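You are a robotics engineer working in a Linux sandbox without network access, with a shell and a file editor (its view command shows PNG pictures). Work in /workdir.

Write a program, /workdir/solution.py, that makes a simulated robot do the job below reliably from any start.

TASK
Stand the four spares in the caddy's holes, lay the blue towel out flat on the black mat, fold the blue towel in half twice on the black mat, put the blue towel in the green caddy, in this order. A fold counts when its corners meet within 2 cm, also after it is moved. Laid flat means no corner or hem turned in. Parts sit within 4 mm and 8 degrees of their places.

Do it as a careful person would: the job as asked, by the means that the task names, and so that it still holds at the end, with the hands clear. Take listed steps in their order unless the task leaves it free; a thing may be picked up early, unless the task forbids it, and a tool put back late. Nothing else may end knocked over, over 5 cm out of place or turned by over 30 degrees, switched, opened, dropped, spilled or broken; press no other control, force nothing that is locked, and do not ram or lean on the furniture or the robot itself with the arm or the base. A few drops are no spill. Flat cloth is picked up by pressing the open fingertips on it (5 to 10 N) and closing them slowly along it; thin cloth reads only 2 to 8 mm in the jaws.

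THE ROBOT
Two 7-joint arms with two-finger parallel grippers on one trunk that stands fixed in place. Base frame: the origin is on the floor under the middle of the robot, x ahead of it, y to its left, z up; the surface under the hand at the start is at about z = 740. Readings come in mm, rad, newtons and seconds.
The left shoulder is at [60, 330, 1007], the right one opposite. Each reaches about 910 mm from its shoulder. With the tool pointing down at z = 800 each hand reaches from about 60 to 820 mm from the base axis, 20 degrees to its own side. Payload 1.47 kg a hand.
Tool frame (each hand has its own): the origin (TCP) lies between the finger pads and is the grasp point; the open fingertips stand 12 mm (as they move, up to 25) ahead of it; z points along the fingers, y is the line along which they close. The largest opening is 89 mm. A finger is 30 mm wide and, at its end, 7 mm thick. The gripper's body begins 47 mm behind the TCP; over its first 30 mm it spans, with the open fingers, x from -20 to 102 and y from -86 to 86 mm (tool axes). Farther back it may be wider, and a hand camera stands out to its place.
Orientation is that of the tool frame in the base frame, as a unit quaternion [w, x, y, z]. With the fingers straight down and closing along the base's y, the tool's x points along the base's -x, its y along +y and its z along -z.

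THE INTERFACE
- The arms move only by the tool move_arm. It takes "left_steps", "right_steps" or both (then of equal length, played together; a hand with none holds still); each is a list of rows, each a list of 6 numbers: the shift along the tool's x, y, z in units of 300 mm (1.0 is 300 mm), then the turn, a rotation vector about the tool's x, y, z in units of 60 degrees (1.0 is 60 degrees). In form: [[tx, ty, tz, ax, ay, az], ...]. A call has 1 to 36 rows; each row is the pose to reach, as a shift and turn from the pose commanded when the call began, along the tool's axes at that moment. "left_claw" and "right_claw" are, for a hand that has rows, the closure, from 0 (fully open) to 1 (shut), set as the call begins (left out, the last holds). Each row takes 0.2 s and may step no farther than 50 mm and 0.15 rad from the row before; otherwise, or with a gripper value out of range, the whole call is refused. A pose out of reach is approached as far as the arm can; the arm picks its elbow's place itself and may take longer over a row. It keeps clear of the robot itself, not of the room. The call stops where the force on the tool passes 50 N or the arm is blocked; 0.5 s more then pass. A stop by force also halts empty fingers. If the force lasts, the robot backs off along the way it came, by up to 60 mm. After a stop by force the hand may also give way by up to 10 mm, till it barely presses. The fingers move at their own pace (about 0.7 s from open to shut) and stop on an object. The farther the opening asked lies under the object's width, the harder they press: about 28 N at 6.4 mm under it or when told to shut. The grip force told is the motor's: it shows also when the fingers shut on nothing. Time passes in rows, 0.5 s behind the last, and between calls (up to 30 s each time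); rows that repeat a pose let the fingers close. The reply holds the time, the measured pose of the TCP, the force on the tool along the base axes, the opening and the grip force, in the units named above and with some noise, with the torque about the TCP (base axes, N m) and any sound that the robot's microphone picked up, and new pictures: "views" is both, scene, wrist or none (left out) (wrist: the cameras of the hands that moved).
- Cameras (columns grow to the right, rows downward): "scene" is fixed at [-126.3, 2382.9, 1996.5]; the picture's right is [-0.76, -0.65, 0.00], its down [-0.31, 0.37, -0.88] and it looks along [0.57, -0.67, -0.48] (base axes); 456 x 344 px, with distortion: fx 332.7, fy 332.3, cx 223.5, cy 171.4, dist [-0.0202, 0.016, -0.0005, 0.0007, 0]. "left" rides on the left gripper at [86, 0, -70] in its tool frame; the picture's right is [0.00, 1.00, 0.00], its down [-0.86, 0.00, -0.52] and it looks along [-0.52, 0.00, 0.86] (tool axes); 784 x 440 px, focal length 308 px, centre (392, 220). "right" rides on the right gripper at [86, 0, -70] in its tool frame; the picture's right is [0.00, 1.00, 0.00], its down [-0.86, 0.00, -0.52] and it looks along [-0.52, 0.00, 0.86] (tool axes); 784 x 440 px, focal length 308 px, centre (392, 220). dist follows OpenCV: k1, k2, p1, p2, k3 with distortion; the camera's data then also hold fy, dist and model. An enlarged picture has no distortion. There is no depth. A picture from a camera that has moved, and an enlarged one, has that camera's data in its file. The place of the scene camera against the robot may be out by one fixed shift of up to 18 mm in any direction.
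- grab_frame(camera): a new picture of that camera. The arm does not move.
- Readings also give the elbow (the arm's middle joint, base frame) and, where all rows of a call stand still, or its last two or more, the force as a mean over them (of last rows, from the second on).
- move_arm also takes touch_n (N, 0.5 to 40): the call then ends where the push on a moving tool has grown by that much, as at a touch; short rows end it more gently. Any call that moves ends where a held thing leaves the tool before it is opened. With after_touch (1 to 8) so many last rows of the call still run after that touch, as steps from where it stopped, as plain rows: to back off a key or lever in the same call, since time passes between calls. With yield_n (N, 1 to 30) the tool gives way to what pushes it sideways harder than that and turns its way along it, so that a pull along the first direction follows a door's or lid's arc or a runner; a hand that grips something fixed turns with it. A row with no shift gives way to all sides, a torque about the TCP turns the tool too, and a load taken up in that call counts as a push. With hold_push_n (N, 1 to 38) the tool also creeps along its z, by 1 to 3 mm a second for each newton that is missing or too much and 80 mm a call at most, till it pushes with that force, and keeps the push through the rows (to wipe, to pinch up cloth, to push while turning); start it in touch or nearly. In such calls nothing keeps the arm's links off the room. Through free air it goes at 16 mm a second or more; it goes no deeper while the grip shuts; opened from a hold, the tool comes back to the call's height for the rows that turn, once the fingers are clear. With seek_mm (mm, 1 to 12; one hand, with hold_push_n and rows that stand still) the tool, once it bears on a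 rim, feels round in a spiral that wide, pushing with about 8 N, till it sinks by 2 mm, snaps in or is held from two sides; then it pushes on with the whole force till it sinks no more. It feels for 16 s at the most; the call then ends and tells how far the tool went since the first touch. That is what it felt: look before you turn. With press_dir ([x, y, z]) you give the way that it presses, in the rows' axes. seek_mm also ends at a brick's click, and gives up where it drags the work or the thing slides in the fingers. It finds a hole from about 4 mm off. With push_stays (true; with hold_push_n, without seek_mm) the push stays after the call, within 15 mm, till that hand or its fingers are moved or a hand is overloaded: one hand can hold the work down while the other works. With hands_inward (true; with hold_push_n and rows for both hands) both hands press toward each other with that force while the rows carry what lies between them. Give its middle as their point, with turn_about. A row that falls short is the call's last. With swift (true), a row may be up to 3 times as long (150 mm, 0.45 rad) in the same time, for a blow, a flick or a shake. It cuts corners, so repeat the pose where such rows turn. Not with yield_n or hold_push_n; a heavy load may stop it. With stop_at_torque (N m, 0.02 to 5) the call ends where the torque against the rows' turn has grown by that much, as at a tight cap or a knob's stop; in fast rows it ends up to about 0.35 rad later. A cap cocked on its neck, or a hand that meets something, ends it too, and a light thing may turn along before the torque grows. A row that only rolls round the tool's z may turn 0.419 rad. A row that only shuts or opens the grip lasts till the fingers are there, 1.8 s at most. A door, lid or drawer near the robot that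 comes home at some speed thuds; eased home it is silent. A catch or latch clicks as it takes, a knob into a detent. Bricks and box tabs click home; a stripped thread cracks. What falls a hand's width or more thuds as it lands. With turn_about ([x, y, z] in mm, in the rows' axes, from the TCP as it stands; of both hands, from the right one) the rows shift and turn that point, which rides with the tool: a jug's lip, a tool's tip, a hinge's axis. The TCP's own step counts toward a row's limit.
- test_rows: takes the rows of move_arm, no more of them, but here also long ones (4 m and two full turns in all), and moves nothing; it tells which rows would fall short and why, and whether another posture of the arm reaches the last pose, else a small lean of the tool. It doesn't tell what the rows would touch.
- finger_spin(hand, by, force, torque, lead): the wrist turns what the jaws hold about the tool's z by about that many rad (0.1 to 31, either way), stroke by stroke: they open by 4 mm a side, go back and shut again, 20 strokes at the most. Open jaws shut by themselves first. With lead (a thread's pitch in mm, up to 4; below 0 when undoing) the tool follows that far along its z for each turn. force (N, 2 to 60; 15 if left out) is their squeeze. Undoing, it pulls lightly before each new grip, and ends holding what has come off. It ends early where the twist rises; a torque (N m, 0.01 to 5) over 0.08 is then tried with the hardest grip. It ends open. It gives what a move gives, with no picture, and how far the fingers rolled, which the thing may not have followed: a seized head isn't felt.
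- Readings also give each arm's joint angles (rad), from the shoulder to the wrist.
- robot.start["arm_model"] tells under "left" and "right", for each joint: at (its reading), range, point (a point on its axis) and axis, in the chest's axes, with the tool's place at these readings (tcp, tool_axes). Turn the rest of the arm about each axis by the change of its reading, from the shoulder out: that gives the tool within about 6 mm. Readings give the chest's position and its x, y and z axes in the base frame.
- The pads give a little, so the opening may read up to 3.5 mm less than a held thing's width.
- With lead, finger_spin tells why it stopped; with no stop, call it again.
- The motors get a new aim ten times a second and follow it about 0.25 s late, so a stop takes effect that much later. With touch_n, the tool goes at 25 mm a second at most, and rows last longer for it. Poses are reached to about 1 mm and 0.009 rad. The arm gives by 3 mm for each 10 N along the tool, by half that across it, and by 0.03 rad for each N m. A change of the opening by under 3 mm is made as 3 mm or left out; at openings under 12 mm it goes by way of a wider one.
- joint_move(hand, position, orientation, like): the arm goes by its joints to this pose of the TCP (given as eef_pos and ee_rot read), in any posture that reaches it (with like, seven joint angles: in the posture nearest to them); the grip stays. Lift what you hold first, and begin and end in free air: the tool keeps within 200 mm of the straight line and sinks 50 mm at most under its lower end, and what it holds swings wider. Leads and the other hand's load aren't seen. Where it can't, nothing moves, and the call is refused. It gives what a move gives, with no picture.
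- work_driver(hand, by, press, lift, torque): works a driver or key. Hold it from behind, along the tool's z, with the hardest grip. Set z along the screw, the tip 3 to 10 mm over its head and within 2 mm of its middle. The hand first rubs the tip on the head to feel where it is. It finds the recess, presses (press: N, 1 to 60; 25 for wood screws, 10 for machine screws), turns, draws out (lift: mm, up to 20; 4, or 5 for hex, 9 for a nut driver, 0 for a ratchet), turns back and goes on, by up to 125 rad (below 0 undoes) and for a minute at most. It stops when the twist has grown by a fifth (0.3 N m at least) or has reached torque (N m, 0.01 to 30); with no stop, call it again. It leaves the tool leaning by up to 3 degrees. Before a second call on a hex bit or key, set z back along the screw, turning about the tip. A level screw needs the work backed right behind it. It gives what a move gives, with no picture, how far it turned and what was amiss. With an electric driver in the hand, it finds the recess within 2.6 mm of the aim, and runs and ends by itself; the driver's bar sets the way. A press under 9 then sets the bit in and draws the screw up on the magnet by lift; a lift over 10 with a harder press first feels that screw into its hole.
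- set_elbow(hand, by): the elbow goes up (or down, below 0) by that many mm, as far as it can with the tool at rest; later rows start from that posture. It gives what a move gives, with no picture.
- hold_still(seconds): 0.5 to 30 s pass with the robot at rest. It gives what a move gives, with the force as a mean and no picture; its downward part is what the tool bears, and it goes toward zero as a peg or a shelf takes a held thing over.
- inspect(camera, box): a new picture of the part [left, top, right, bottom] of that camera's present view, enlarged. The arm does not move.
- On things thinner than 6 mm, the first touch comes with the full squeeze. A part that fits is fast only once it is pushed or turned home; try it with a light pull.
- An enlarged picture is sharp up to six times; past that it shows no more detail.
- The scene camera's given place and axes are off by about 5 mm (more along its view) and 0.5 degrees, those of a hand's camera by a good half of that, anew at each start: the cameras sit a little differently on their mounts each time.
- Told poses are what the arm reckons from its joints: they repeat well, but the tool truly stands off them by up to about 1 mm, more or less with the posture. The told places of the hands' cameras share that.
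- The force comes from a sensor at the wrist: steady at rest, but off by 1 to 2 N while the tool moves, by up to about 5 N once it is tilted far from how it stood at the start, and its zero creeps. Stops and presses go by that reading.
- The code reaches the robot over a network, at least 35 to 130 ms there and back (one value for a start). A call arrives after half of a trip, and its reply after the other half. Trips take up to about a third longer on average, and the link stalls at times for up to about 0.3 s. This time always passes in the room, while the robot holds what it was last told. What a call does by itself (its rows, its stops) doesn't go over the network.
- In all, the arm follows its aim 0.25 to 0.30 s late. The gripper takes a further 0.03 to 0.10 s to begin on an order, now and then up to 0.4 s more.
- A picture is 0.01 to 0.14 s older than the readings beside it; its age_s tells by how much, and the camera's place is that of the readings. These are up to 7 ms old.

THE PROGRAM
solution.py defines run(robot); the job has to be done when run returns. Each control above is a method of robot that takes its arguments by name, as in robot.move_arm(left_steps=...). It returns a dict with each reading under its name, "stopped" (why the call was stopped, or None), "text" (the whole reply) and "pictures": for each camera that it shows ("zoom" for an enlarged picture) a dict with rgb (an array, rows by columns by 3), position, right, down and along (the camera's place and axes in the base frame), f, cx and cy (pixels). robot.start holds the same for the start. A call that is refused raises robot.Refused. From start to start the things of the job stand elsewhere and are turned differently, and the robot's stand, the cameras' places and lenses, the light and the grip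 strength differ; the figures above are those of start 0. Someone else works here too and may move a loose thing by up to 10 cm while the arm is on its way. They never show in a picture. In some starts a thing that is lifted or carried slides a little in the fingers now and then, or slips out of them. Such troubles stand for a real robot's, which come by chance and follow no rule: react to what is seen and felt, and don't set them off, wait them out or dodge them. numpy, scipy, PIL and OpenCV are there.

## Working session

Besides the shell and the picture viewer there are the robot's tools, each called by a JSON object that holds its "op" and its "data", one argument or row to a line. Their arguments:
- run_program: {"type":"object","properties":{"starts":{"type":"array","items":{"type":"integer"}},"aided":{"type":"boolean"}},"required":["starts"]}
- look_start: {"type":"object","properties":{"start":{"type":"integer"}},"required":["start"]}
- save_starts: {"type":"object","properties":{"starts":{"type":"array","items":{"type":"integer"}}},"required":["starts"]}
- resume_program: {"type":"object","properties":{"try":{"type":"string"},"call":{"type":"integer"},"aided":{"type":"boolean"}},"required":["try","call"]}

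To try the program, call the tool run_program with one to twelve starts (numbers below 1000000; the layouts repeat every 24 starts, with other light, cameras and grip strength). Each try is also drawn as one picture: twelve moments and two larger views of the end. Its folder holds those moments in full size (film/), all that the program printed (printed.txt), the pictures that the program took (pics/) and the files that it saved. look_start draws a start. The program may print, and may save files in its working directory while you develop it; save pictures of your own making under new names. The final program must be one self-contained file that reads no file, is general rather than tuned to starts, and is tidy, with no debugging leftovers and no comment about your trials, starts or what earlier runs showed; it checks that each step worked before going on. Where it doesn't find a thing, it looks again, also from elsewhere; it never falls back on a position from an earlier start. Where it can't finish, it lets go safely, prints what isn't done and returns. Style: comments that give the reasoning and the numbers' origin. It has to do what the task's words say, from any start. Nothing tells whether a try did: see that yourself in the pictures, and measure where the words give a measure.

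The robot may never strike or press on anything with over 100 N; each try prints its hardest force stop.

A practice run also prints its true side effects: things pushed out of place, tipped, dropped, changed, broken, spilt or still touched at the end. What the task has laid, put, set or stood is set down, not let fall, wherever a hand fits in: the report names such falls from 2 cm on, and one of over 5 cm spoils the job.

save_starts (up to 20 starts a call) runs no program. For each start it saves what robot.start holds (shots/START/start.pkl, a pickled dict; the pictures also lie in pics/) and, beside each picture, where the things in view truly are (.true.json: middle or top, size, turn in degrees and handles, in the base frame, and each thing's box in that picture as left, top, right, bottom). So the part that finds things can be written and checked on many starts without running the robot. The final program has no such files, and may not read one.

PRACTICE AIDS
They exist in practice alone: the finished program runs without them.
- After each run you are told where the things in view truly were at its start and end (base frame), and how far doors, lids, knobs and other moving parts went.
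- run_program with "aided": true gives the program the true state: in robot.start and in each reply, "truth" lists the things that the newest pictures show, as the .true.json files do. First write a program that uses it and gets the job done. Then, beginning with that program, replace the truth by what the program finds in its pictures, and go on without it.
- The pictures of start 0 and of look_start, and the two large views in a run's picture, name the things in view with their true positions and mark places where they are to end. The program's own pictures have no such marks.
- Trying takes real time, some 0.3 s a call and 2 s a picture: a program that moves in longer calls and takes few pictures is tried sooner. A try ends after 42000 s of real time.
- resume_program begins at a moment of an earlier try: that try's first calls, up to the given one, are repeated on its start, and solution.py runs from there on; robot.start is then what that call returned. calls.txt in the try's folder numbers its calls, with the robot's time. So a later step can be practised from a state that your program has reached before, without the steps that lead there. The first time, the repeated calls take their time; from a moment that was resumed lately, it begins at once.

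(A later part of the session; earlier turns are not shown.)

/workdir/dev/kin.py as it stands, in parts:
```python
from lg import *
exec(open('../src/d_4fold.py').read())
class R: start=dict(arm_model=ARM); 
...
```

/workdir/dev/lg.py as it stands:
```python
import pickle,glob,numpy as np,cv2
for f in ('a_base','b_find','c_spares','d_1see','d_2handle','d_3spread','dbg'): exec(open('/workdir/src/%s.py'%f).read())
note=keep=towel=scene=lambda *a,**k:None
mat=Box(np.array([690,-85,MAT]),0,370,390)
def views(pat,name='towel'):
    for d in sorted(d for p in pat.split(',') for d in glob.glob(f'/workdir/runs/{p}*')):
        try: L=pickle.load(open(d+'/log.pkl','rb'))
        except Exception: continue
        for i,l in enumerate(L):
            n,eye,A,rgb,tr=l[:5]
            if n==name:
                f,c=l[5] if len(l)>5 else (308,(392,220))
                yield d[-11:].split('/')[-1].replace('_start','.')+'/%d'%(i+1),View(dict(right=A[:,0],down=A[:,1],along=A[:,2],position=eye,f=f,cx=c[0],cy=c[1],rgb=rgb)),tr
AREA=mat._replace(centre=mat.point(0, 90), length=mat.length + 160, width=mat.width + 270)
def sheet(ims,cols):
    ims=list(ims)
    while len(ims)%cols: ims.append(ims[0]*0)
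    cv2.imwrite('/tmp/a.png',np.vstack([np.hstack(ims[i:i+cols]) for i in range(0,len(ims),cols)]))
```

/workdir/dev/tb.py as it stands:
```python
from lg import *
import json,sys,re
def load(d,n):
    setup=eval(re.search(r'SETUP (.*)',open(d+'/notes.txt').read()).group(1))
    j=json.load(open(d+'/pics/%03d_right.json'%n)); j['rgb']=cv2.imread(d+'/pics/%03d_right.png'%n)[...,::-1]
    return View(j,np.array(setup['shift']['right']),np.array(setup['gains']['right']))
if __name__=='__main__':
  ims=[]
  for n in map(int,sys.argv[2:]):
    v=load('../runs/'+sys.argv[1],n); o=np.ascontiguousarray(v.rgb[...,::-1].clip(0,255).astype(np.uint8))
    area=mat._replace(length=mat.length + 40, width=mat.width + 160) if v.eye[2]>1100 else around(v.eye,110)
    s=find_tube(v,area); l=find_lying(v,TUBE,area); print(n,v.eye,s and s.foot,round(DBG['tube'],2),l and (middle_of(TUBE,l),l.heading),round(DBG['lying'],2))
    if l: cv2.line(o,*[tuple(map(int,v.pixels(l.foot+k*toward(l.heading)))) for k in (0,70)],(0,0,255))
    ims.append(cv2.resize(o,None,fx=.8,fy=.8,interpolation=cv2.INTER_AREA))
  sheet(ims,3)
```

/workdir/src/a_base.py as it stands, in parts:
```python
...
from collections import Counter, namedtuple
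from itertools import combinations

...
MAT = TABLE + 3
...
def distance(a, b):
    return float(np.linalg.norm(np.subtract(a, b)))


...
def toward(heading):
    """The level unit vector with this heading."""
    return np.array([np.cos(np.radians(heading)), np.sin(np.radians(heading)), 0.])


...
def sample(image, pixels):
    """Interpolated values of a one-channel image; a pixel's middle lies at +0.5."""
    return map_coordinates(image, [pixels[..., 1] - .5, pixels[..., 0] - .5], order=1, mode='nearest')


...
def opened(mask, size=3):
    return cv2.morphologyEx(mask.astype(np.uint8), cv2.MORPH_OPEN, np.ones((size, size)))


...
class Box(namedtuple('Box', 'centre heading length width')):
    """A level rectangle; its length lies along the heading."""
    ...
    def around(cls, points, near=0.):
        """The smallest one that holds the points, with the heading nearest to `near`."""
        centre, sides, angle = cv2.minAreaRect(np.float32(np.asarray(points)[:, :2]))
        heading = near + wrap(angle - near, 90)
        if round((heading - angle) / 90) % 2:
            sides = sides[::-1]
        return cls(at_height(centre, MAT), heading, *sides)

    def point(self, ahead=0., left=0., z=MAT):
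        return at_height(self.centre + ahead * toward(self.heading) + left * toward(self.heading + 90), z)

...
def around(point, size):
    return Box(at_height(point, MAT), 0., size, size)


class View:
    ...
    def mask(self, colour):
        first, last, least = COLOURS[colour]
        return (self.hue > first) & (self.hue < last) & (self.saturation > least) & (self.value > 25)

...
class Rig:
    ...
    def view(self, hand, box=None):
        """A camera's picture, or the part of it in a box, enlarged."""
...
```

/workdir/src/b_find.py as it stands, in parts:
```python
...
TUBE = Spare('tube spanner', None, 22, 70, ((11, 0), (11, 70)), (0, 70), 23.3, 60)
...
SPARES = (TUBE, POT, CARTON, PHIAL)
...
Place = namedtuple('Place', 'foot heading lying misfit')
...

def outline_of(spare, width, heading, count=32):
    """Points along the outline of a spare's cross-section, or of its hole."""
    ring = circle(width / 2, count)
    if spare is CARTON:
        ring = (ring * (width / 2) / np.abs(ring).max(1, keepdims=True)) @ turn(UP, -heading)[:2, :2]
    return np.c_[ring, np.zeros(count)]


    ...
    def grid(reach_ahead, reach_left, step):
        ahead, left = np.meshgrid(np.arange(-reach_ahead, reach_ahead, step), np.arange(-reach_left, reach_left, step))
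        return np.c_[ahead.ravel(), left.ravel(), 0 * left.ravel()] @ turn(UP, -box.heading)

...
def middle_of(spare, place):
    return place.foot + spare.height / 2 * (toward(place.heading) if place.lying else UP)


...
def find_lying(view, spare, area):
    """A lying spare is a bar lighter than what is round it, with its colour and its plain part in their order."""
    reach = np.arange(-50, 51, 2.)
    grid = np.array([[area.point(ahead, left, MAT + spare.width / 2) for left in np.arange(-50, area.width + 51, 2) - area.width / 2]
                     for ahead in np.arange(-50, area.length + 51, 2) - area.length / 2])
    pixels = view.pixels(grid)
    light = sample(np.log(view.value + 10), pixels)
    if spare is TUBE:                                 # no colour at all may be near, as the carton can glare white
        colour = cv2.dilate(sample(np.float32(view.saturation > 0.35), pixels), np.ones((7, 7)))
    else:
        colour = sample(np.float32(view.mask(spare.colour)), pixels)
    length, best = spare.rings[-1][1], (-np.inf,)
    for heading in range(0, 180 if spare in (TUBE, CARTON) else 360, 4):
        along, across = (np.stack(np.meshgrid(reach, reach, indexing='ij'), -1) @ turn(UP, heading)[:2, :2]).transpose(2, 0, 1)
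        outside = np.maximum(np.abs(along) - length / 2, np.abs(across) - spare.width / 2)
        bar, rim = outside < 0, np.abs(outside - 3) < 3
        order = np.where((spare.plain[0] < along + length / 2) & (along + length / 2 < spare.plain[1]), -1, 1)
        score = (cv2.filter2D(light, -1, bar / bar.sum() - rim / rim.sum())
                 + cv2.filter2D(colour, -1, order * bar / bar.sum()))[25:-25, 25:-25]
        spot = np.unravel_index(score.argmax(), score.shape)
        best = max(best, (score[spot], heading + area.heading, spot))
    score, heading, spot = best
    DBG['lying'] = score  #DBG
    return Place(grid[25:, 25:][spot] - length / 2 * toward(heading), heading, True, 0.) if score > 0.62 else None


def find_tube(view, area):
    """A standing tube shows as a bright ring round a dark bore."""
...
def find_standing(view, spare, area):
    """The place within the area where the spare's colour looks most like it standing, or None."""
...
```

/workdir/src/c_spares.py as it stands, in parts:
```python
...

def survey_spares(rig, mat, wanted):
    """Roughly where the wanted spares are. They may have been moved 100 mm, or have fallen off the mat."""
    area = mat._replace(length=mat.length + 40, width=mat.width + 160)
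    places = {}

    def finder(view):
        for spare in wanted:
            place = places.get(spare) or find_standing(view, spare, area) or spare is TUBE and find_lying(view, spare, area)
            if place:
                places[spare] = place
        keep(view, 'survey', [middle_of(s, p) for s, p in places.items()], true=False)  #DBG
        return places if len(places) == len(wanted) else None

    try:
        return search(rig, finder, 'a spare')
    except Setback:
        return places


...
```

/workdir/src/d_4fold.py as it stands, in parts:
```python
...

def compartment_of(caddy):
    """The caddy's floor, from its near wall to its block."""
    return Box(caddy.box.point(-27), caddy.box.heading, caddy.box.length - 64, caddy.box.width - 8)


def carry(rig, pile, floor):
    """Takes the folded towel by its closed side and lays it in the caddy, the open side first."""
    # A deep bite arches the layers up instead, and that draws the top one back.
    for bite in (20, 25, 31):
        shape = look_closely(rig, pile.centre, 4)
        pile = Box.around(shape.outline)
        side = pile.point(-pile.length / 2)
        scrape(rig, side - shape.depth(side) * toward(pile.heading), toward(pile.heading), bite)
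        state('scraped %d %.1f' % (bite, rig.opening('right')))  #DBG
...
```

View /tmp/a.png

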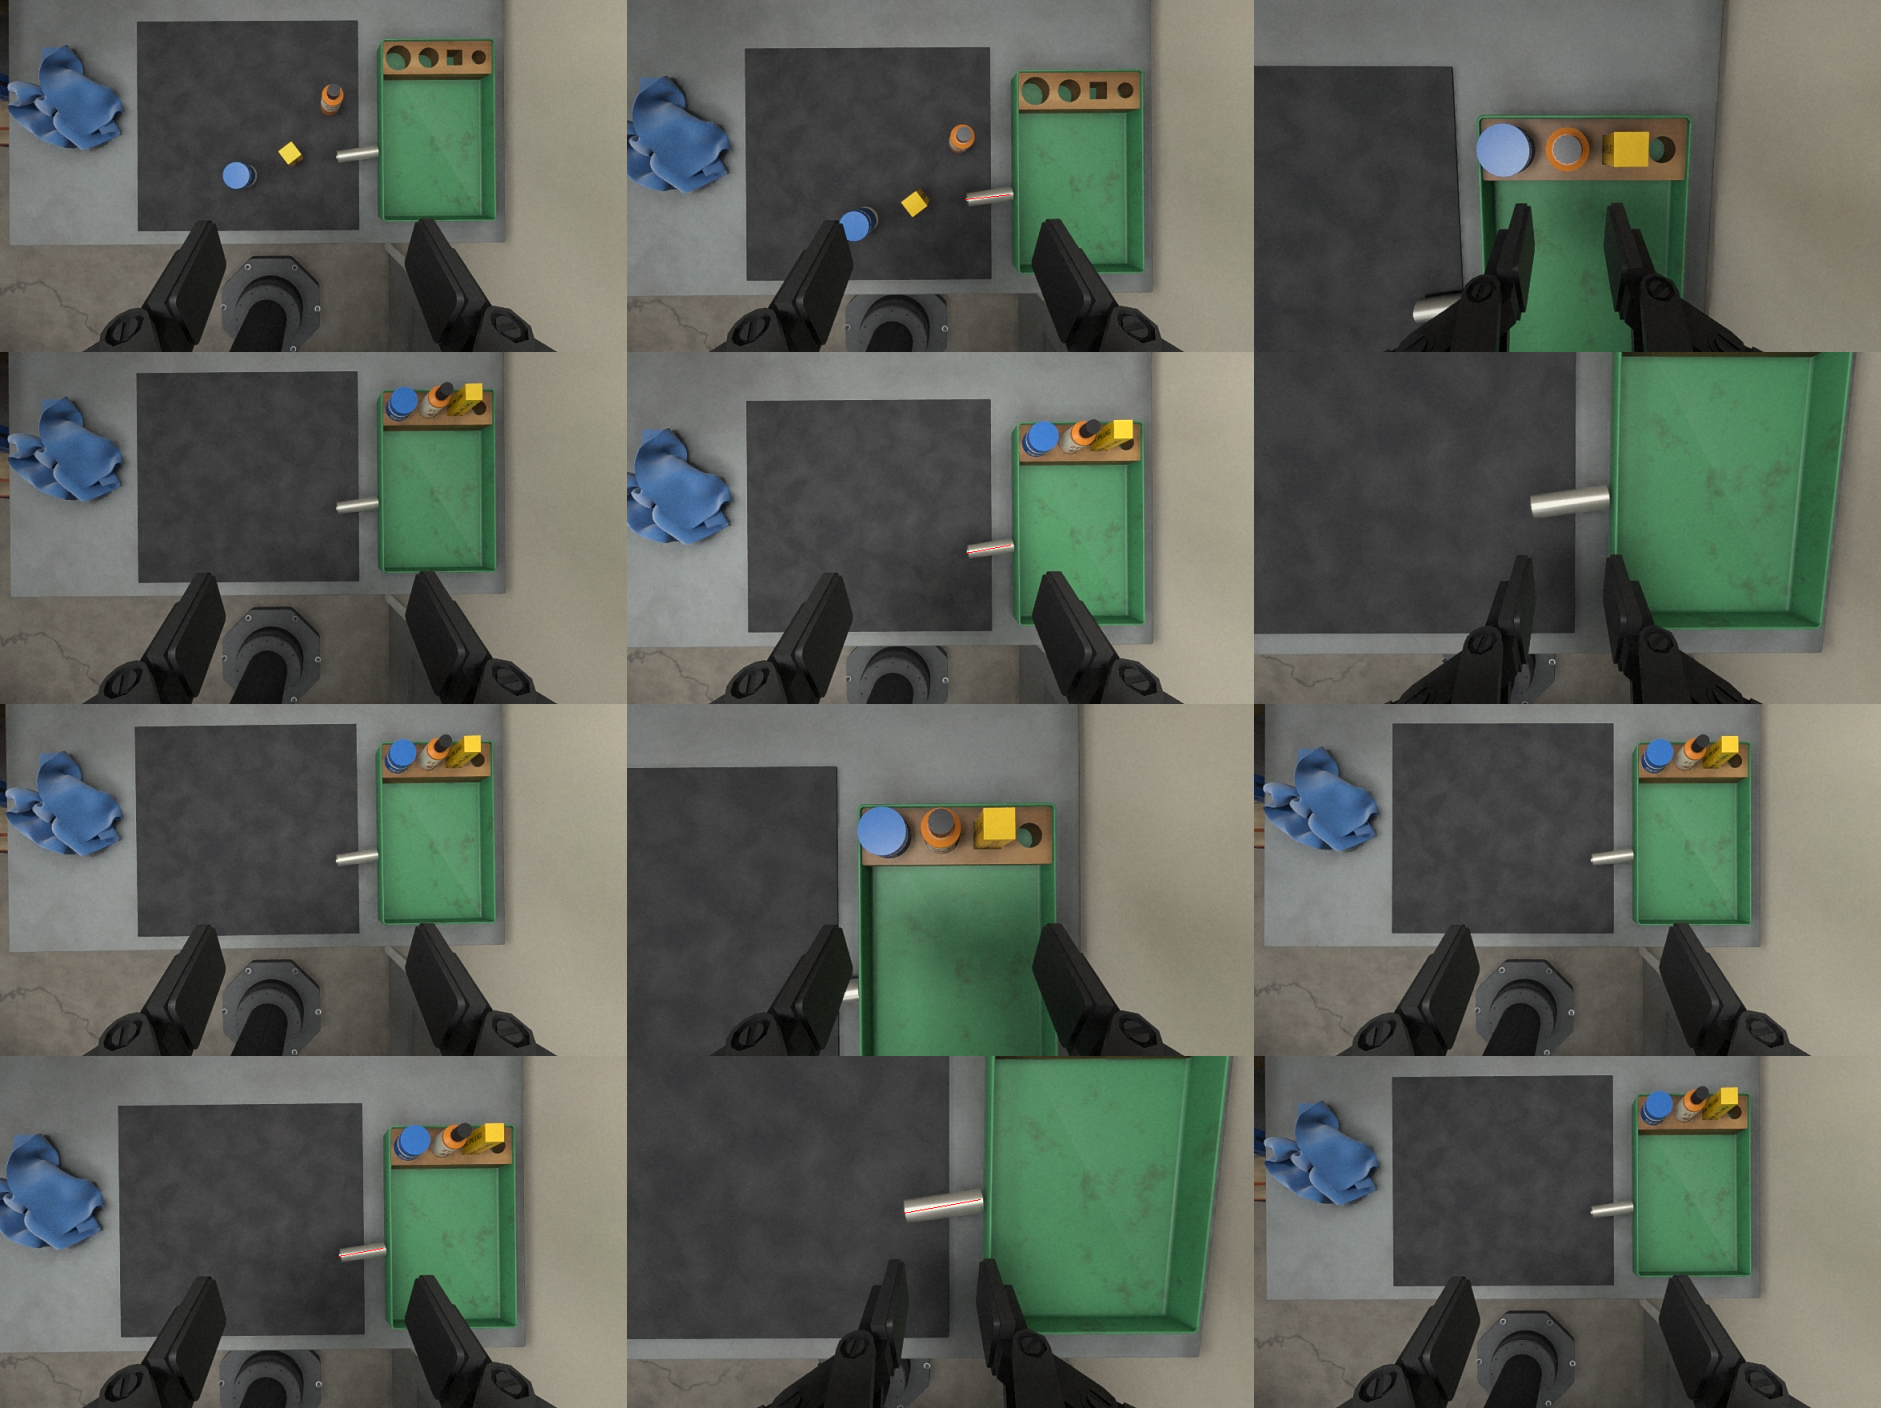

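```bash
cd /workdir/runs; for d in $(grep -l "left the tool" */notes.txt | xargs -n1 dirname); do echo "== $d $(grep -B3 -m1 'SETBACK.*left the tool' $d/notes.txt | grep -v TOWEL | cut -c1-50 | tr '\n' '|') ==> $(grep -A30 -m1 'SETBACK.*left the tool' $d/notes.txt | grep -m1 'place .* True' | cut -c1-120)"; done; ls | wc -l; grep -l "place tube" */notes.txt | wc -l
```

```text
== 053_start7 166 #106 area 26.9 26.0 real 221.0|166 #106 corners [([648.0, 209.0], -137, 174, 0), |178 #111 SETBACK a move was stopped (stopped in ro| ==> 
== 056_start11 194 #131 area 40.6 37.0 real 368.1|194 #131 corners [([788.0, 41.0], 113, 1), ([621.0|208 #138 SETBACK a move was stopped (stopped in ro| ==> 
== 056_start17 260 #159 area 81.8 78.0 real 605.5|260 #159 corners [([798.0, 69.0], 111, 6), ([676.0|274 #166 SETBACK a move was stopped (stopped in ro| ==> 
== 056_start9 212 #133 area 55.0 53.0 real 390.0|212 #133 corners [([829.0, 72.0], 46, 46), ([560.0|227 #140 SETBACK a move was stopped (stopped in ro| ==> 
== 057_start0 426 #233 draw on|444 #243 area 66.5 65.0 [(113, 4), (93, 2), (92, 1|457 #248 SETBACK a move was stopped (stopped in ro| ==> 
== 057_start1 268 #153 draw on|288 #163 area 82.1 78.0 [(80, 13), (81, 9), (88, 1|301 #168 SETBACK a move was stopped (stopped in ro| ==> 
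== 057_start10 295 #167 SETBACK the left hand has no cloth in it|304 #174 area 91.0 87.0 [(72, 30), (110, 0), (116,|318 #179 SETBACK a move was stopped (stopped in ro| ==> 
== 057_start13 343 #206 draw on|361 #216 area 73.5 69.0 [(92, 1), (97, 6), (141, 0|374 #221 SETBACK a move was stopped (stopped in ro| ==> 
== 057_start2 359 #194 draw on|380 #204 area 79.3 76.0 [(62, 18), (93, 0), (77, 1|394 #209 SETBACK a move was stopped (stopped in ro| ==> 
== 057_start3 240 #135 lay back|256 #145 area 75.2 72.0 [(82, 3), (86, 4), (128, 0|269 #150 SETBACK a move was stopped (stopped in ro| ==> 
== 057_start4 290 #155 lay back|308 #165 area 99.3 94.0 [(109, 6), (95, 13), (92, |323 #170 SETBACK a move was stopped (stopped in ro| ==> 
== 057_start5 423 #235 draw on|441 #245 area 61.4 58.0 [(68, 15), (86, 3), (69, 2|456 #250 SETBACK a move was stopped (stopped in ro| ==> 
== 057_start6 373 #207 draw on|391 #217 area 59.4 57.0 [(62, 31), (89, 2), (145, |404 #222 SETBACK a move was stopped (stopped in ro| ==> 
== 057_start8 297 #172 draw on|316 #182 area 92.0 87.0 [(101, 6), (79, 3), (93, 4|330 #187 SETBACK a move was stopped (stopped in ro| ==> 
== 057_start9 381 #206 lay back|400 #216 area 93.4 89.0 [(83, 6), (123, 2), (105, |414 #221 SETBACK a move was stopped (stopped in ro| ==> 
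== 062_start14 456 #235 area 51.2 48.0 [(93, 0), (88, 1), (85, 5)|464 #238 level l0.2 r0.1|470 #240 SETBACK a move was stopped (stopped in ro| ==> 
== 062_start15 390 #216 area 71.9 70.0 [(85, 0), (93, 1), (94, 0)|398 #220 level l-0.1 r-1.0 l0.2 r0.6|405 #222 SETBACK a move was stopped (stopped in ro| ==> 
== 062_start19 351 #198 area 91.2 86.0 [(82, 4), (103, 1), (91, 1|362 #204 level l0.5 r-0.6 l1.0 r0.5 l-0.8 r0.4 l0.|369 #206 SETBACK a move was stopped (stopped in ro| ==> 
== 071_start17 992 #509 area 80.4 81.0 [(88, 18), (87, 9), (94, 7|1004 #515 level 42 l1.2 r-0.9 l0.8 r-0.1 l-0.9 r-0|1006 #517 SETBACK a move was stopped (stopped in r| ==> 
== 071_start20 41 #30 seated tube spanner (array([ -0.7,   0.2, -|63 #44 first touch grease pot [  0.5   0.5 -28.1] |67 #48 seated grease pot (array([  0.5,   0.4, -29|80 #57 SETBACK a move was stopped (stopped in row | ==> 
== 071_start3 12 #7 SETUP {'mat': [[687.9, -87.2, 743.0], -0.4, |12 #8 edge 479.5|30 #21 SETBACK a move was stopped (stopped in row | ==> 
== 071_start4 2251 #1095 area 82.5 79.0 [(101, 3), (90, 12), (81|2260 #1098 level 42 l-0.2 r-0.3 -0.1 -0.2 [518.4 1|2267 #1100 SETBACK a move was stopped (stopped in | ==> 
== 071_start5 11 #7 SETUP {'mat': [[687.0, -83.0, 743.0], 0.0, 3|11 #8 edge 431.0|27 #21 SETBACK a move was stopped (stopped in row | ==> 
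== 088_start23  ==> 
== 088_start6  ==> 
== 089_start23 126 #92 place grease pot [621.2 -70.4 763.5] 288.0|163 #112 place grease pot [ 568.1 -156.8  743. ] -|168 #115 between grease pot (array([0.4, 0.2, 0. ]|170 #117 SETBACK a move was stopped (stopped in ro| ==> 210 #148 place plug carton [ 696.1 -278.   755. ] 100.0 True 0.0 [690.0, -240.0, 755.0]
== 090_start24 358 #202 area 84.4 82.0 [(93, 2), (98, 0), (89, 4)|358 #202 line True 320.4 38|368 #207 level 42 l0.5 r0.3 0.2 0.2 [527.3  82.7 7|375 #209 SETBACK a move was stopped (stopped in ro| ==> 
== 090_start26 218 #133 line False 186.5 0|218 #133 line False 359.9 0|231 #140 level 42 l-1.1 r1.2 l-0.4 r0.8 l0.2 r-0.2|238 #142 SETBACK a move was stopped (stopped in ro| ==> 
== 090_start34 12 #8 edge 483.0|23 #16 place tube spanner [ 736.5 -234.4  743. ] 0|27 #19 between tube spanner (array([0.6, 0.4, 0. ]|30 #21 SETBACK a move was stopped (stopped in row | ==> 45 #31 place tube spanner [ 817.9 -239.4  754. ] 176.0 True 0.0 [783.0, -236.0, 754.0]
== 093_start37 564 #300 line None 180.7 0|564 #300 line None 167.7 0|571 #305 level 42 r-0.2 -0.2 [ 505.5 -156.   768.7|578 #307 SETBACK a move was stopped (stopped in ro| ==> 
== 093_start38 855 #462 area 41.9 40.0 [(86, 2), (97, 4), (91, 4)|855 #462 line None 290.4 0|866 #468 level 42 l-0.3 r1.3 l0.1 r-0.3 -0.1 -1.6 |869 #470 SETBACK a move was stopped (stopped in ro| ==> 
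== 093_start39 12 #7 SETUP {'mat': [[691.0, -86.0, 743.0], 0.0, 3|22 #16 place tube spanner [ 703.5 -222.3  743. ] 0|27 #19 between tube spanner (array([-0. ,  0.5,  0|30 #21 SETBACK a move was stopped (stopped in row | ==> 
== 093_start41 47 #30 swing 30 -287.0 [ 749.8 -458.7  887.2] [ 56|54 #35 place grease pot [588.2 -29.  743. ] -20.3 |59 #38 between grease pot (array([-0. ,  0.6,  0. |64 #41 SETBACK a move was stopped (stopped in row | ==> 79 #54 place grease pot [ 652.2 -202.8  763.5] 180.0 True 0.0 [624.0, -202.0, 763.0]
== 093_start43 12 #7 SETUP {'mat': [[687.3, -85.6, 743.0], 0.4, 3|23 #16 place tube spanner [ 607.6 -234.8  743. ] 0|28 #19 between tube spanner (array([0.4, 0.2, 0. ]|31 #21 SETBACK a move was stopped (stopped in row | ==> 
== 093_start44 2588 #1301 line None 331.8 0|2588 #1301 line None 324.4 0|2600 #1308 level 42 l-0.8 r0.5 l-0.8 r0.4 l0.3 r0.|2607 #1310 SETBACK a move was stopped (stopped in | ==> 
== 098_start50 11 #7 SETUP {'mat': [[690.0, -85.0, 743.0], 0.0, 3|22 #16 place tube spanner [ 626.9 -120.9  743. ] 0|26 #19 between tube spanner (array([-0.2, -0.1,  0|30 #21 SETBACK a move was stopped (stopped in row | ==> 
== 098_start51 12 #7 SETUP {'mat': [[688.0, -86.0, 743.0], 0.0, 3|22 #16 place tube spanner [ 607.9 -122.1  743. ] 0|27 #19 between tube spanner (array([0.5, 0.1, 0. ]|31 #22 SETBACK a move was stopped (stopped in row | ==> 
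== 098_start52 401 #225 line False 232.1 0|401 #225 line None 353.8 0|412 #231 level 42 l-0.2 r-0.7 l-0.5 r0.4 1.0 0.8 [|419 #233 SETBACK a move was stopped (stopped in ro| ==> 
== 098_start53 43 #31 seated tube spanner (array([  0.4,  -0.7, -|49 #35 place grease pot [641.2 -32.4 743. ] -4.9 F|54 #38 between grease pot (array([-0.1, -0.4,  0. |57 #40 SETBACK a move was stopped (stopped in row | ==> 
== 098_start57 45 #31 seated tube spanner (array([  0.9,  -0.3, -|51 #35 place grease pot [624.5 -62.  743. ] 25.0 F|56 #38 between grease pot (array([0.1, 0.4, 0. ]),|59 #40 SETBACK a move was stopped (stopped in row | ==> 74 #52 place grease pot [621.4 -62.4 763.5] 188.0 True 0.0 [593.0, -65.0, 763.0]
== 098_start58 68 #50 seated grease pot (array([ -0.3,  -0.2, -29|73 #54 place plug carton [ 650.5 -174.3  743. ] 30|77 #57 between plug carton (array([-0.6, -0.1,  0.|79 #59 SETBACK a move was stopped (stopped in row | ==> 
== 100_start60 242 #139 STOP stopped in row 7 (left hand): the fo|248 #144 level 42 l-0.8 r-0.2 l-1.1 r-0.3 l1.7 r-0|255 #146 STOP stopped in row 1 (left hand): the he|255 #146 SETBACK a move was stopped (stopped in ro| ==> 
== 100_start62 23 #16 place tube spanner [ 594.3 -219.7  743. ] 0|27 #19 between tube spanner (array([ 0.1, -0.6,  0|32 #22 STOP stopped in row 5 (right hand): the hel|32 #22 SETBACK a move was stopped (stopped in row | ==> 
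== 100_start68 110 #77 place oil phial [ 714.7 -131.1  743. ] 10.|115 #80 between oil phial (array([-0.5, -0.2,  0. |119 #83 STOP stopped in row 5 (right hand): the he|119 #83 SETBACK a move was stopped (stopped in row| ==> 
== 100_start70  ==> 
== 100_start71  ==> 
224
56
```

```bash
cd /workdir/dev; python3 - <<'E'
s=open('../src/b_find.py').read()
s=s.replace('''    if spare is TUBE:                                 # no colour at all may be near, as the carton can glare white
        colour = cv2.dilate(sample(np.float32(view.saturation > 0.35), pixels), np.ones((7, 7)))''','''    if spare is TUBE:                                 # no colour but the caddy's may be near, as the carton can glare white
        colour = np.float32(opened((view.saturation > 0.35) & ~view.mask('green'), 2))
        colour = cv2.dilate(sample(colour, pixels), np.ones((7, 7)))''')
open('../src/b_find.py','w').write(s)
E
cat > tb2.py <<'E'
from lg import *
area=mat._replace(length=mat.length + 40, width=mat.width + 160); comp=Box(np.array([640,-405,MAT]),0,200,160)
out=[]
for n,v,tr in list(views('098,100','survey'))[::7]:
    if '.62/' in n and int(n.split('/')[1])>12: continue
    l=find_lying(v,TUBE,area); a=DBG['lying']; find_lying(v,TUBE,comp); b=DBG['lying']
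    out.append('%s %s %.2f %.2f %s'%(n,'S' if find_tube(v,area) else '-',a,b,[s.name[:3] for s in SPARES if find_standing(v,s,comp)] or ''))
print(' | '.join(out))
E
timeout 550 python3 tb2.py
```

```text
098.48/1 S 0.47 0.16  | 098.49/4 - 0.44 0.15  | 098.51/1 S 0.48 0.19  | 098.51/9 S 0.49 0.20  | 098.53/2 - 0.45 0.19  | 098.54/4 - 0.46 0.14  | 098.56/3 - 0.49 0.16  | 098.57/6 - 0.48 0.16  | 098.59/1 S 0.52 0.17  | 100.60/4 - 0.51 0.18  | 100.62/3 - 0.68 0.37  | 100.62/10 - 0.61 0.17  | 100.63/1 S 0.45 0.17  | 100.64/4 - 0.47 0.15  | 100.66/4 - 0.48 0.17  | 100.68/1 S 0.47 0.15  | 100.69/2 - 0.47 0.16  | 100.71/1 S 0.46 0.14 
```

```bash
cd /workdir/dev; python3 - <<'E'
s=open('../src/b_find.py').read()
s=s.replace('''        score = (cv2.filter2D(light, -1, bar / bar.sum() - rim / rim.sum())
                 + cv2.filter2D(colour, -1, order * bar / bar.sum()))[25:-25, 25:-25]
''','''        # Its ends have to show as well as its sides, or the strip of table beside the mat would do.
        ends = rim & (np.abs(across) < spare.width / 2)
        lighter = np.minimum(*(cv2.filter2D(light, -1, bar / bar.sum() - part / part.sum()) for part in (rim, ends)))
        score = (lighter + cv2.filter2D(colour, -1, order * bar / bar.sum()))[25:-25, 25:-25]
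''').replace("if score > 0.62 else None","if score > (0.38 if spare is TUBE else 0.6) else None")
open('../src/b_find.py','w').write(s)
E
timeout 550 python3 tb2.py; python3 tb.py 100_start62 36 39 125 132 139 160; cat > tb3.py <<'E'
from tb import *
# close looks at lying spares in earlier runs
for d in sorted(glob.glob('../runs/0[89]*')):
    try: L=open(d+'/notes.txt').read()
    except: continue
    for m in re.finditer(r'#(\d+) place (.*?) \[(.*?)\] (\S+) True 0.0 (\[.*\])',L):
        sp=[s for s in SPARES if s.name==m.group(2)][0]; c=np.array(eval(m.group(5)))
        best=None
        for f in sorted(glob.glob(d+'/pics/*_right.json')):
            n=int(f.split('/')[-1][:-11]); j=json.load(open(f))
            if n>=int(m.group(1)) and distance(j['position'][:2],c[:2])<14 and j['position'][2]<1000: best=n; break
        if best:
            v=load(d,best); l=find_lying(v,sp,around(v.eye,110)); print(d[-11:],sp.name[:4],round(DBG['lying'],2),l and (middle_of(sp,l)-c,round(l.heading-float(m.group(4)))),end=' | ')
E
timeout 300 python3 tb3.py
```

```text
098.48/1 S 0.47 0.14  | 098.49/4 - 0.44 0.13  | 098.51/1 S 0.48 0.16  | 098.51/9 S 0.49 0.15  | 098.53/2 - 0.45 0.14  | 098.54/4 - 0.46 0.14  | 098.56/3 - 0.49 0.15  | 098.57/6 - 0.48 0.15  | 098.59/1 S 0.52 0.17  | 100.60/4 - 0.51 0.17  | 100.62/3 - 0.62 0.25  | 100.62/10 - 0.54 0.16  | 100.63/1 S 0.45 0.14  | 100.64/4 - 0.47 0.15  | 100.66/4 - 0.48 0.15  | 100.68/1 S 0.47 0.15  | 100.69/2 - 0.47 0.15  | 100.71/1 S 0.46 0.13 
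36 [ 599.4 -199.5 1176.6] None 0.14 (array([ 639., -274.,  754.]), 100) 0.55
39 [ 670.4 -199.4 1135.4] None 0.12 (array([ 639., -274.,  754.]), 104) 0.62
125 [ 795.2 -389.9  989.9] None 0.08 None 0.31
132 [ 637.6 -271.   981. ] None 0.05 (array([ 636.6, -274. ,  754. ]), 96.0) 0.59
139 [ 753.3 -389.7 1004.6] None 0.13 None 0.22
160 [ 638.2 -271.7  979.8] None 0.15 (array([ 637.2, -272.7,  754. ]), 96.0) 0.58
093_start41 grea 1.25 (array([ 2.5, -0.8,  0.5]), 4) | 093_start41 plug 1.43 (array([ -5. ,   7.4, -27. ]), -8) | 093_start41 oil  1.17 (array([-1.5,  0.9,  0. ]), -4) | 093_start41 grea 1.25 (array([ 2.3, -1.2,  0.5]), 0) | 093_start41 plug 0.92 (array([-1.9, -0.6,  0. ]), -4) | 098_start57 grea 1.31 (array([ 2.6, -1.1,  0.5]), 4) | 098_start57 grea 1.32 (array([ 1.2, -1.2,  0.5]), 0) | 
```

```bash
cd /workdir/dev; sed -i "s/a,b,\[s.name.*$/a,b,l and (middle_of(TUBE,l)[:2],l.heading)))/; s/\[::7\]/[::12]/" tb2.py; python3 tb2.py
```

```text
098.48/1 S 0.47 0.14 (array([497., -48.]), 92) | 098.50/5 - 0.46 0.14 (array([497., -72.]), 92) | 098.52/2 - 0.50 0.16 (array([495., -68.]), 88) | 098.55/1 S 0.46 0.15 (array([497., -74.]), 92) | 098.57/5 - 0.48 0.15 (array([497., -66.]), 92) | 100.60/1 S 0.50 0.17 (array([497., -58.]), 88) | 100.62/5 - 0.64 0.25 (array([ 639., -274.]), 104) | 100.65/4 - 0.48 0.15 (array([495., -70.]), 92) | 100.68/3 - 0.47 0.15 (array([497., -60.]), 92) | 100.71/1 S 0.46 0.13 (array([495., -42.]), 92)
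```

```bash
cd /workdir/dev; python3 - <<'E'
s=open('../src/b_find.py').read()
s=s.replace('''        # Its ends have to show as well as its sides, or the strip of table beside the mat would do.
        ends = rim & (np.abs(across) < spare.width / 2)
        lighter = np.minimum(*(cv2.filter2D(light, -1, bar / bar.sum() - part / part.sum()) for part in (rim, ends)))
''','''        # Both ends have to show as well as its sides, or a strip of table beside the mat would do.
        parts = [rim] + [rim & (np.abs(across) < spare.width / 2) & (end * along > 0) for end in (1, -1) if spare is TUBE]
        lighter = np.min([cv2.filter2D(light, -1, bar / bar.sum() - part / part.sum()) for part in parts], 0)
''').replace("(0.38 if spare is TUBE else 0.6)","(0.3 if spare is TUBE else 0.6)")
open('../src/b_find.py','w').write(s)
E
sed -i 's/\[::12\]/[::6]/' tb2.py; python3 tb2.py;  python3 tb.py 100_start62 36 39 125 132 139 160
```

```text
098.48/1 S 0.32 0.10 (array([497., -50.]), 108) | 098.49/3 - 0.31 0.10 (array([499., -66.]), 104) | 098.50/5 - 0.32 0.12 (array([497., -74.]), 108) | 098.51/6 S 0.32 0.13 (array([499., -82.]), 104) | 098.52/2 - 0.33 0.10 (array([497., -70.]), 108) | 098.53/4 - 0.31 0.13 (array([499., -74.]), 108) | 098.55/1 S 0.32 0.13 (array([497., -76.]), 108) | 098.56/3 - 0.33 0.10 (array([493., -64.]), 112) | 098.57/5 - 0.34 0.09 (array([485.,  28.]), 156) | 098.58/4 - 0.31 0.12 (array([501., -60.]), 104) | 100.60/1 S 0.34 0.11 (array([499., -60.]), 108) | 100.61/3 - 0.33 0.12 (array([499., -58.]), 108) | 100.62/5 - 0.49 0.24 (array([ 641., -276.]), 108) | 100.62/11 - 0.46 0.25 (array([ 639., -276.]), 108) | 100.64/2 - 0.32 0.11 (array([497., -72.]), 108) | 100.65/4 - 0.32 0.09 (array([495., -70.]), 112) | 100.67/1 S 0.34 0.10 (array([497., -66.]), 108) |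 100.68/3 - 0.32 0.09 (array([495., -62.]), 112) | 100.69/3 - 0.32 0.13 (array([501., -78.]), 104) | 100.71/1 S 0.33 0.09 (array([497., -42.]), 108)
36 [ 599.4 -199.5 1176.6] None 0.14 (array([ 639., -276.,  754.]), 108) 0.43
39 [ 670.4 -199.4 1135.4] None 0.12 (array([ 641., -276.,  754.]), 108) 0.46
125 [ 795.2 -389.9  989.9] None 0.08 None 0.3
132 [ 637.6 -271.   981. ] None 0.05 (array([ 638.6, -274. ,  754. ]), 100.0) 0.51
139 [ 753.3 -389.7 1004.6] None 0.13 None 0.14
160 [ 638.2 -271.7  979.8] None 0.15 (array([ 639.2, -274.7,  754. ]), 100.0) 0.49
```

```bash
cd /workdir/dev; python3 - <<'E'
s=open('../src/b_find.py').read()
a=s.index("        # Both ends have to show"); b=s.index("        spot = np.unravel_index")
s=s[:a]+'''        score = (cv2.filter2D(light, -1, bar / bar.sum() - rim / rim.sum())
                 + cv2.filter2D(colour, -1, order * bar / bar.sum()))
        if spare is TUBE:                             # it has two ends, unlike a strip of table beside the mat
            for way in (1, -1):
                beyond = rim & (np.abs(across) < spare.width / 2) & (way * along > 0)
                score = np.minimum(score, 2 * cv2.filter2D(light, -1, bar / bar.sum() - beyond / beyond.sum()))
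        score = score[25:-25, 25:-25]
'''+s[b:]
s=s.replace("light = sample(np.log(view.value + 10), pixels)","light = sample(np.log(view.value * (1 - view.saturation * (spare is TUBE)) + 10), pixels)")
open('../src/b_find.py','w').write(s)
E
sed -i 's/\[::6\]/[::9]/; s/^area=mat._replace(length=mat.length + 40,/area=mat._replace(centre=mat.point(20), length=mat.length + 20,/' tb2.py; python3 tb2.py;  python3 tb.py 100_start62 36 39 125 132 139 160
```

```text
098.48/1 S 0.26 0.15 None | 098.50/2 S 0.25 0.16 None | 098.51/6 S 0.22 0.17 None | 098.53/1 S 0.25 0.15 None | 098.55/1 S 0.25 0.15 None | 098.57/2 - 0.24 0.16 None | 098.58/4 - 0.27 0.14 None | 100.60/4 - 0.22 0.18 None | 100.62/5 - 0.68 0.24 (array([ 637., -276.]), 96) | 100.63/3 - 0.25 0.15 None | 100.65/4 - 0.24 0.17 None | 100.67/4 - 0.24 0.18 None | 100.69/3 - 0.25 0.15 None | 100.71/4 - 0.26 0.16 None
36 [ 599.4 -199.5 1176.6] None 0.14 (array([ 639., -274.,  754.]), 100) 0.6
39 [ 670.4 -199.4 1135.4] None 0.12 (array([ 637., -276.,  754.]), 96) 0.67
125 [ 795.2 -389.9  989.9] None 0.08 (array([ 772.2, -336.9,  754. ]), 164.0) 0.35
132 [ 637.6 -271.   981. ] None 0.05 (array([ 636.6, -274. ,  754. ]), 96.0) 0.63
139 [ 753.3 -389.7 1004.6] None 0.13 None 0.2
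160 [ 638.2 -271.7  979.8] None 0.15 (array([ 637.2, -274.7,  754. ]), 96.0) 0.63
```

```bash
cd /workdir/dev; python3 - <<'E'
s=open('../src/b_find.py').read()
s=s.replace("    return Place(grid[25:, 25:][spot] - length / 2 * toward(heading), heading, True, 0.) if score > (0.3 if spare is TUBE else 0.6) else None",
"""    if score > (0.33 if spare is TUBE else 0.6):      # the bare bench scores up to 0.27; a colour adds up to 1
        return Place(grid[25:, 25:][spot] - length / 2 * toward(heading), heading, True, 0.)""")
f=open('../src/d_4fold.py').read()
a=f.index('def compartment_of'); b=f.index('def carry')
s=s.replace('def outline_of(',f[a:b]+'def outline_of(')
open('../src/d_4fold.py','w').write(f[:a]+f[b:])
open('../src/b_find.py','w').write(s)
s=open('../src/c_spares.py').read()
s=s.replace('''def survey_spares(rig, mat, wanted):
    """Roughly where the wanted spares are. They may have been moved 100 mm, or have fallen off the mat."""
    area = mat._replace(length=mat.length + 40, width=mat.width + 160)
    places = {}

    def finder(view):
        for spare in wanted:
''','''def survey_spares(rig, mat, caddy, wanted):
    """Roughly where the wanted spares are. They may have been moved 100 mm, or have fallen on the way."""
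    floor = compartment_of(caddy)
    areas = (Box(mat.point(20), mat.heading, mat.length + 20, mat.width + 160),
             floor._replace(centre=floor.point(-8), length=floor.length - 36))
    places = {}

    def finder(view):
        for area, spare in product(areas, wanted):
''').replace('survey_spares(rig, mat, wanted)','survey_spares(rig, mat, caddy, wanted)')
open('../src/c_spares.py','w').write(s)
E
sed -i 's/^from itertools import combinations/from itertools import combinations, product/' ../src/a_base.py; grep -B7 -A3 "SHORT" ../runs/100_start61/notes.txt | cut -c1-230; cat nf2.py; grep "area\|ears" ../runs/100_start70/notes.txt | cut -c1-120
```

```text
576 #307 TOWEL pinched [[701, -226, 748], [525, -213, 744], [553, 138, 742], [703, 95, 756]] 766
581 #310 STOP stopped in row 5 (left hand): the force on the tool changed by as much as was asked; the commanded pose now lies on the row's line, as far along as th [ 591.7 -182.2 1113.1] [ 592.3  145.1 1113.6]
581 #310 span 327.3 [1.9, 2.4]
586 #313 STOP stopped in row 5 (left hand): the force on the tool changed by as much as was asked; the commanded pose now lies on the row's line, as far along as th [ 592.9 -184.6 1113.2] [ 592.6  142.9 1113. ]
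586 #313 span 327.5 [1.9, 2.4]
586 #313 lay flat
603 #321 TOWEL  [[675, -267, 744], [474, -259, 689], [465, 82, 689], [617, 33, 771]] 771
608 #322 SHORT left [ 499.5 -127.4  942.8] [0.39, 0.5, 0.61, 1.59, -0.63, 1.01, 1.21] ([(array([ 499.5, -127.4,  942.8]), [0.4, 0.5, 0.6, 1.6, -0.6, 1.0, 1.2]), (array([ 630.6, -187.5,  929.6]), [0.0, 0.2, 0.2, 2.0, -0.2, 0.6, 0.4
608 #322 SETBACK the left hand did not reach [ 523. -300.  790.]
613 #326 TOWEL  [[675, -267, 744], [474, -259, 689], [465, 82, 689], [617, 33, 771]] 771
613 #326 area 75.2 78.0 [(90, 7), (151, 0), (124, 0), (86, 3)] real 1441.7
--
725 #379 TOWEL pinched [[703, -219, 750], [526, -209, 744], [555, 144, 747], [691, 87, 754]] 768
730 #382 STOP stopped in row 5 (left hand): the force on the tool changed by as much as was asked; the commanded pose now lies on the row's line, as far along as th [ 592.1 -183.1 1113.5] [ 592.4  141.8 1114. ]
730 #382 span 324.9 [2.7, 2.4]
736 #385 STOP stopped in row 5 (left hand): the force on the tool changed by as much as was asked; the commanded pose now lies on the row's line, as far along as th [ 593.1 -181.9 1113.1] [ 592.2  142.4 1113. ]
736 #385 span 324.3 [2.7, 2.4]
736 #385 lay flat
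752 #393 TOWEL  [[676, -256, 744], [472, -260, 690], [467, 85, 676], [613, 41, 777]] 777
757 #394 SHORT left [ 505.8 -121.1  943.2] [0.38, 0.5, 0.61, 1.6, -0.63, 1.0, 1.19] ([(array([ 505.8, -121.1,  943.2]), [0.4, 0.5, 0.6, 1.6, -0.6, 1.0, 1.2]), (array([ 630.6, -180. ,  929.5]), [0.0, 0.2, 0.2, 2.0, -0.2, 0.6, 0.5])
757 #394 SETBACK the left hand did not reach [ 531. -297.  790.]
763 #398 TOWEL  [[676, -256, 744], [472, -260, 690], [467, 85, 676], [613, 41, 777]] 777
763 #398 area 73.1 76.0 [(95, 2), (148, 7), (140, 2), (87, 4)] real 1860.7
import sys
from lg import *
ims=[]
for d in sorted(d for p in sys.argv[1].split(',') for d in glob.glob(f'/workdir/runs/{p}*')):
  try: L=pickle.load(open(d+'/log.pkl','rb'))
  except Exception: continue
  for i,(n,eye,A,rgb,tr,(f,c)) in enumerate(L):
    if n=='close': break
    if n!='towel': continue
    v=View(dict(right=A[:,0],down=A[:,1],along=A[:,2],position=eye,f=f,cx=c[0],cy=c[1],rgb=rgb)); name=d.split('start')[-1]+'/%d'%(i+1)
    s=find_towel(v,AREA)
    if s is None or s.area<0.97: continue
    if lies_flat(s,mat): break
    C=np.array(tr['blue towel']['own_corners'])
    bad=[c for c in s.corners if not c.sharp]
    if not bad: print(name,len(s.corners),mat.holds([c.tip for c in s.corners],5)); continue
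    for c in bad:
        g=np.stack(np.meshgrid(np.arange(45,-45,-.5),np.arange(45,-45,-.5),[0],indexing='ij'),-1)[:,:,0]+c.point+25*unit(s.middle-c.point)
        im=sample(v.rgb[...,1],v.pixels(g)); med=np.median(v.rgb[v.mask('towel')][:,1])
        im=cv2.cvtColor(np.clip((im/med-0.45)*290,0,255).astype(np.uint8),cv2.COLOR_GRAY2BGR)
        k=np.linalg.norm(C-c.point,axis=1).argmin(); q=C[k]; u=(g[0,0]-v.on_level(v.pixels(q),CLOTH))*2
        cv2.circle(im,(int(u[1]),int(u[0])),2,(0,0,255),-1)
        cv2.putText(im,'%s a%d g%d z%d c%d'%(name,c.angle,c.gap,q[2]-743,k),(2,12),0,0.42,(0,255,255)); ims.append(im)
print(len(ims)); sheet(ims[:50],8)
133 #96 area 24.2 23.0 [(58, 28), (203, 0), (110, 1), (100, 13), (108, 9)] real 114.0
170 #114 area 30.9 30.0 [(65, 21), (30, 24), (57, 20), (83, 23)] real 248.2
194 #129 area 29.3 29.0 [(94, 2), (31, 24), (56, 20), (65, 31)] real 285.3
228 #148 area 30.3 29.0 [(70, 20), (104, 1), (85, 16)] real 356.7
274 #170 area 49.8 47.0 [(49, 31), (60, 8), (98, 5), (107, 6)] real 518.7
321 #192 area 88.2 84.0 [(85, 0), (95, 6), (91, 3), (95, 1)] real 648.2
366 #214 area 93.4 88.0 [(87, 2), (91, 0), (94, 0), (83, 3)] real 767.6
428 #244 area 105.7 100.0 [(86, 12), (87, 4), (92, 2), (88, 2)] real 925.1
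448 #254 ears [(87, 12), (87, 4), (92, 2), (86, 4)]
467 #264 ears [(87, 12), (88, 3), (92, 2), (88, 2)]
487 #274 ears [(88, 12), (87, 3), (92, 2), (87, 3)]
531 #295 area 89.6 86.0 [(78, 5), (90, 12), (90, 3), (83, 2)] real 1118.0
593 #325 area 104.3 100.0 [(85, 6), (88, 13), (90, 4), (85, 4)] real 1266.4
612 #335 ears [(86, 6), (87, 13), (90, 4), (84, 4)]
632 #345 ears [(85, 6), (87, 14), (90, 4), (87, 3)]
652 #355 ears [(87, 6), (88, 14), (91, 3), (86, 3)]
697 #376 area 90.3 86.0 [(95, 1), (91, 4), (89, 3), (79, 2)] real 1458.9
757 #406 area 105.8 100.0 [(87, 10), (87, 5), (91, 2), (90, 2)] real 1630.8
777 #416 ears [(86, 10), (88, 5), (88, 5), (90, 3)]
822 #437 area 90.6 87.0 [(79, 5), (88, 13), (92, 4), (82, 2)] real 1770.3
882 #468 area 104.0 99.0 [(88, 5), (87, 14), (90, 3), (85, 2)] real 1904.5
901 #478 ears [(87, 6), (86, 14), (89, 4), (86, 2)]
922 #488 ears [(87, 7), (87, 13), (91, 3), (85, 2)]
940 #498 ears [(87, 6), (87, 14), (90, 4), (85, 2)]
986 #520 area 89.3 85.0 [(83, 2), (90, 4), (92, 0), (80, 3)] real 2080.3
1045 #550 area 105.9 100.0 [(86, 11), (86, 5), (89, 3), (89, 3)] real 2214.2
1065 #560 ears [(85, 11), (88, 6), (89, 2), (90, 3)]
1102 #578 area 42.8 41.0 [(39, 15), (74, 7)] real 2307.4
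1126 #595 area 43.2 41.0 [(35, 11), (74, 17), (105, 11)] real 2347.1
```

```bash
cd /workdir/dev; sed -i 's/if lies_flat(s,mat): break/if lies_open(s,mat) and all(c.sharp for c in s.corners): break/' nf2.py; python3 nf2.py 100,098; cp /tmp/a.png /tmp/b.png; python3 - <<'E'
import cv2,glob,numpy as np
fs=sorted(glob.glob('../runs/100_start61/top*.png'))[8:28]
ims=[cv2.resize(cv2.imread(f)[:330,170:650],None,fx=.6,fy=.6,interpolation=cv2.INTER_AREA) for f in fs]
while len(ims)%5: ims.append(ims[0]*0)
a=np.vstack([np.hstack(ims[i:i+5]) for i in range(0,len(ims),5)]); b=cv2.imread('/tmp/b.png')
cv2.imwrite('/tmp/a.png',np.vstack([a,b]))
E
grep -A12 "#244 area" ../runs/100_start70/notes.txt | cut -c1-200
```

```text
58/10 4 [ True  True False  True]
34
428 #244 area 105.7 100.0 [(86, 12), (87, 4), (92, 2), (88, 2)] real 925.1
440 #248 turn out None
440 #248 TOWEL stroked [[772, -260, 744], [516, -252, 744], [526, 101, 748], [768, 87, 745]] 755
448 #254 TOWEL  [[772, -260, 744], [516, -252, 744], [526, 101, 748], [767, 85, 744]] 752
448 #254 ears [(87, 12), (87, 4), (92, 2), (86, 4)]
459 #258 turn out None
459 #258 TOWEL stroked [[772, -260, 744], [516, -252, 744], [526, 101, 748], [767, 85, 744]] 752
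460 #259 STOP stopped in row 4 (left hand): the force on the tool changed by as much as was asked; the commanded pose now lies on the row's line, as far along as th [ 440.  -310.1 1099.8] [774.3  90. 
467 #264 TOWEL  [[772, -260, 744], [516, -252, 744], [526, 101, 748], [766, 85, 744]] 750
467 #264 ears [(87, 12), (88, 3), (92, 2), (88, 2)]
480 #268 turn out None
480 #268 TOWEL stroked [[772, -260, 744], [516, -252, 744], [526, 101, 748], [766, 85, 744]] 750
481 #269 STOP stopped in row 3 (left hand): the force on the tool changed by as much as was asked; the commanded pose now lies on the row's line, as far along as th [ 440.  -309.6 1100.3] [774.2  89.5
```

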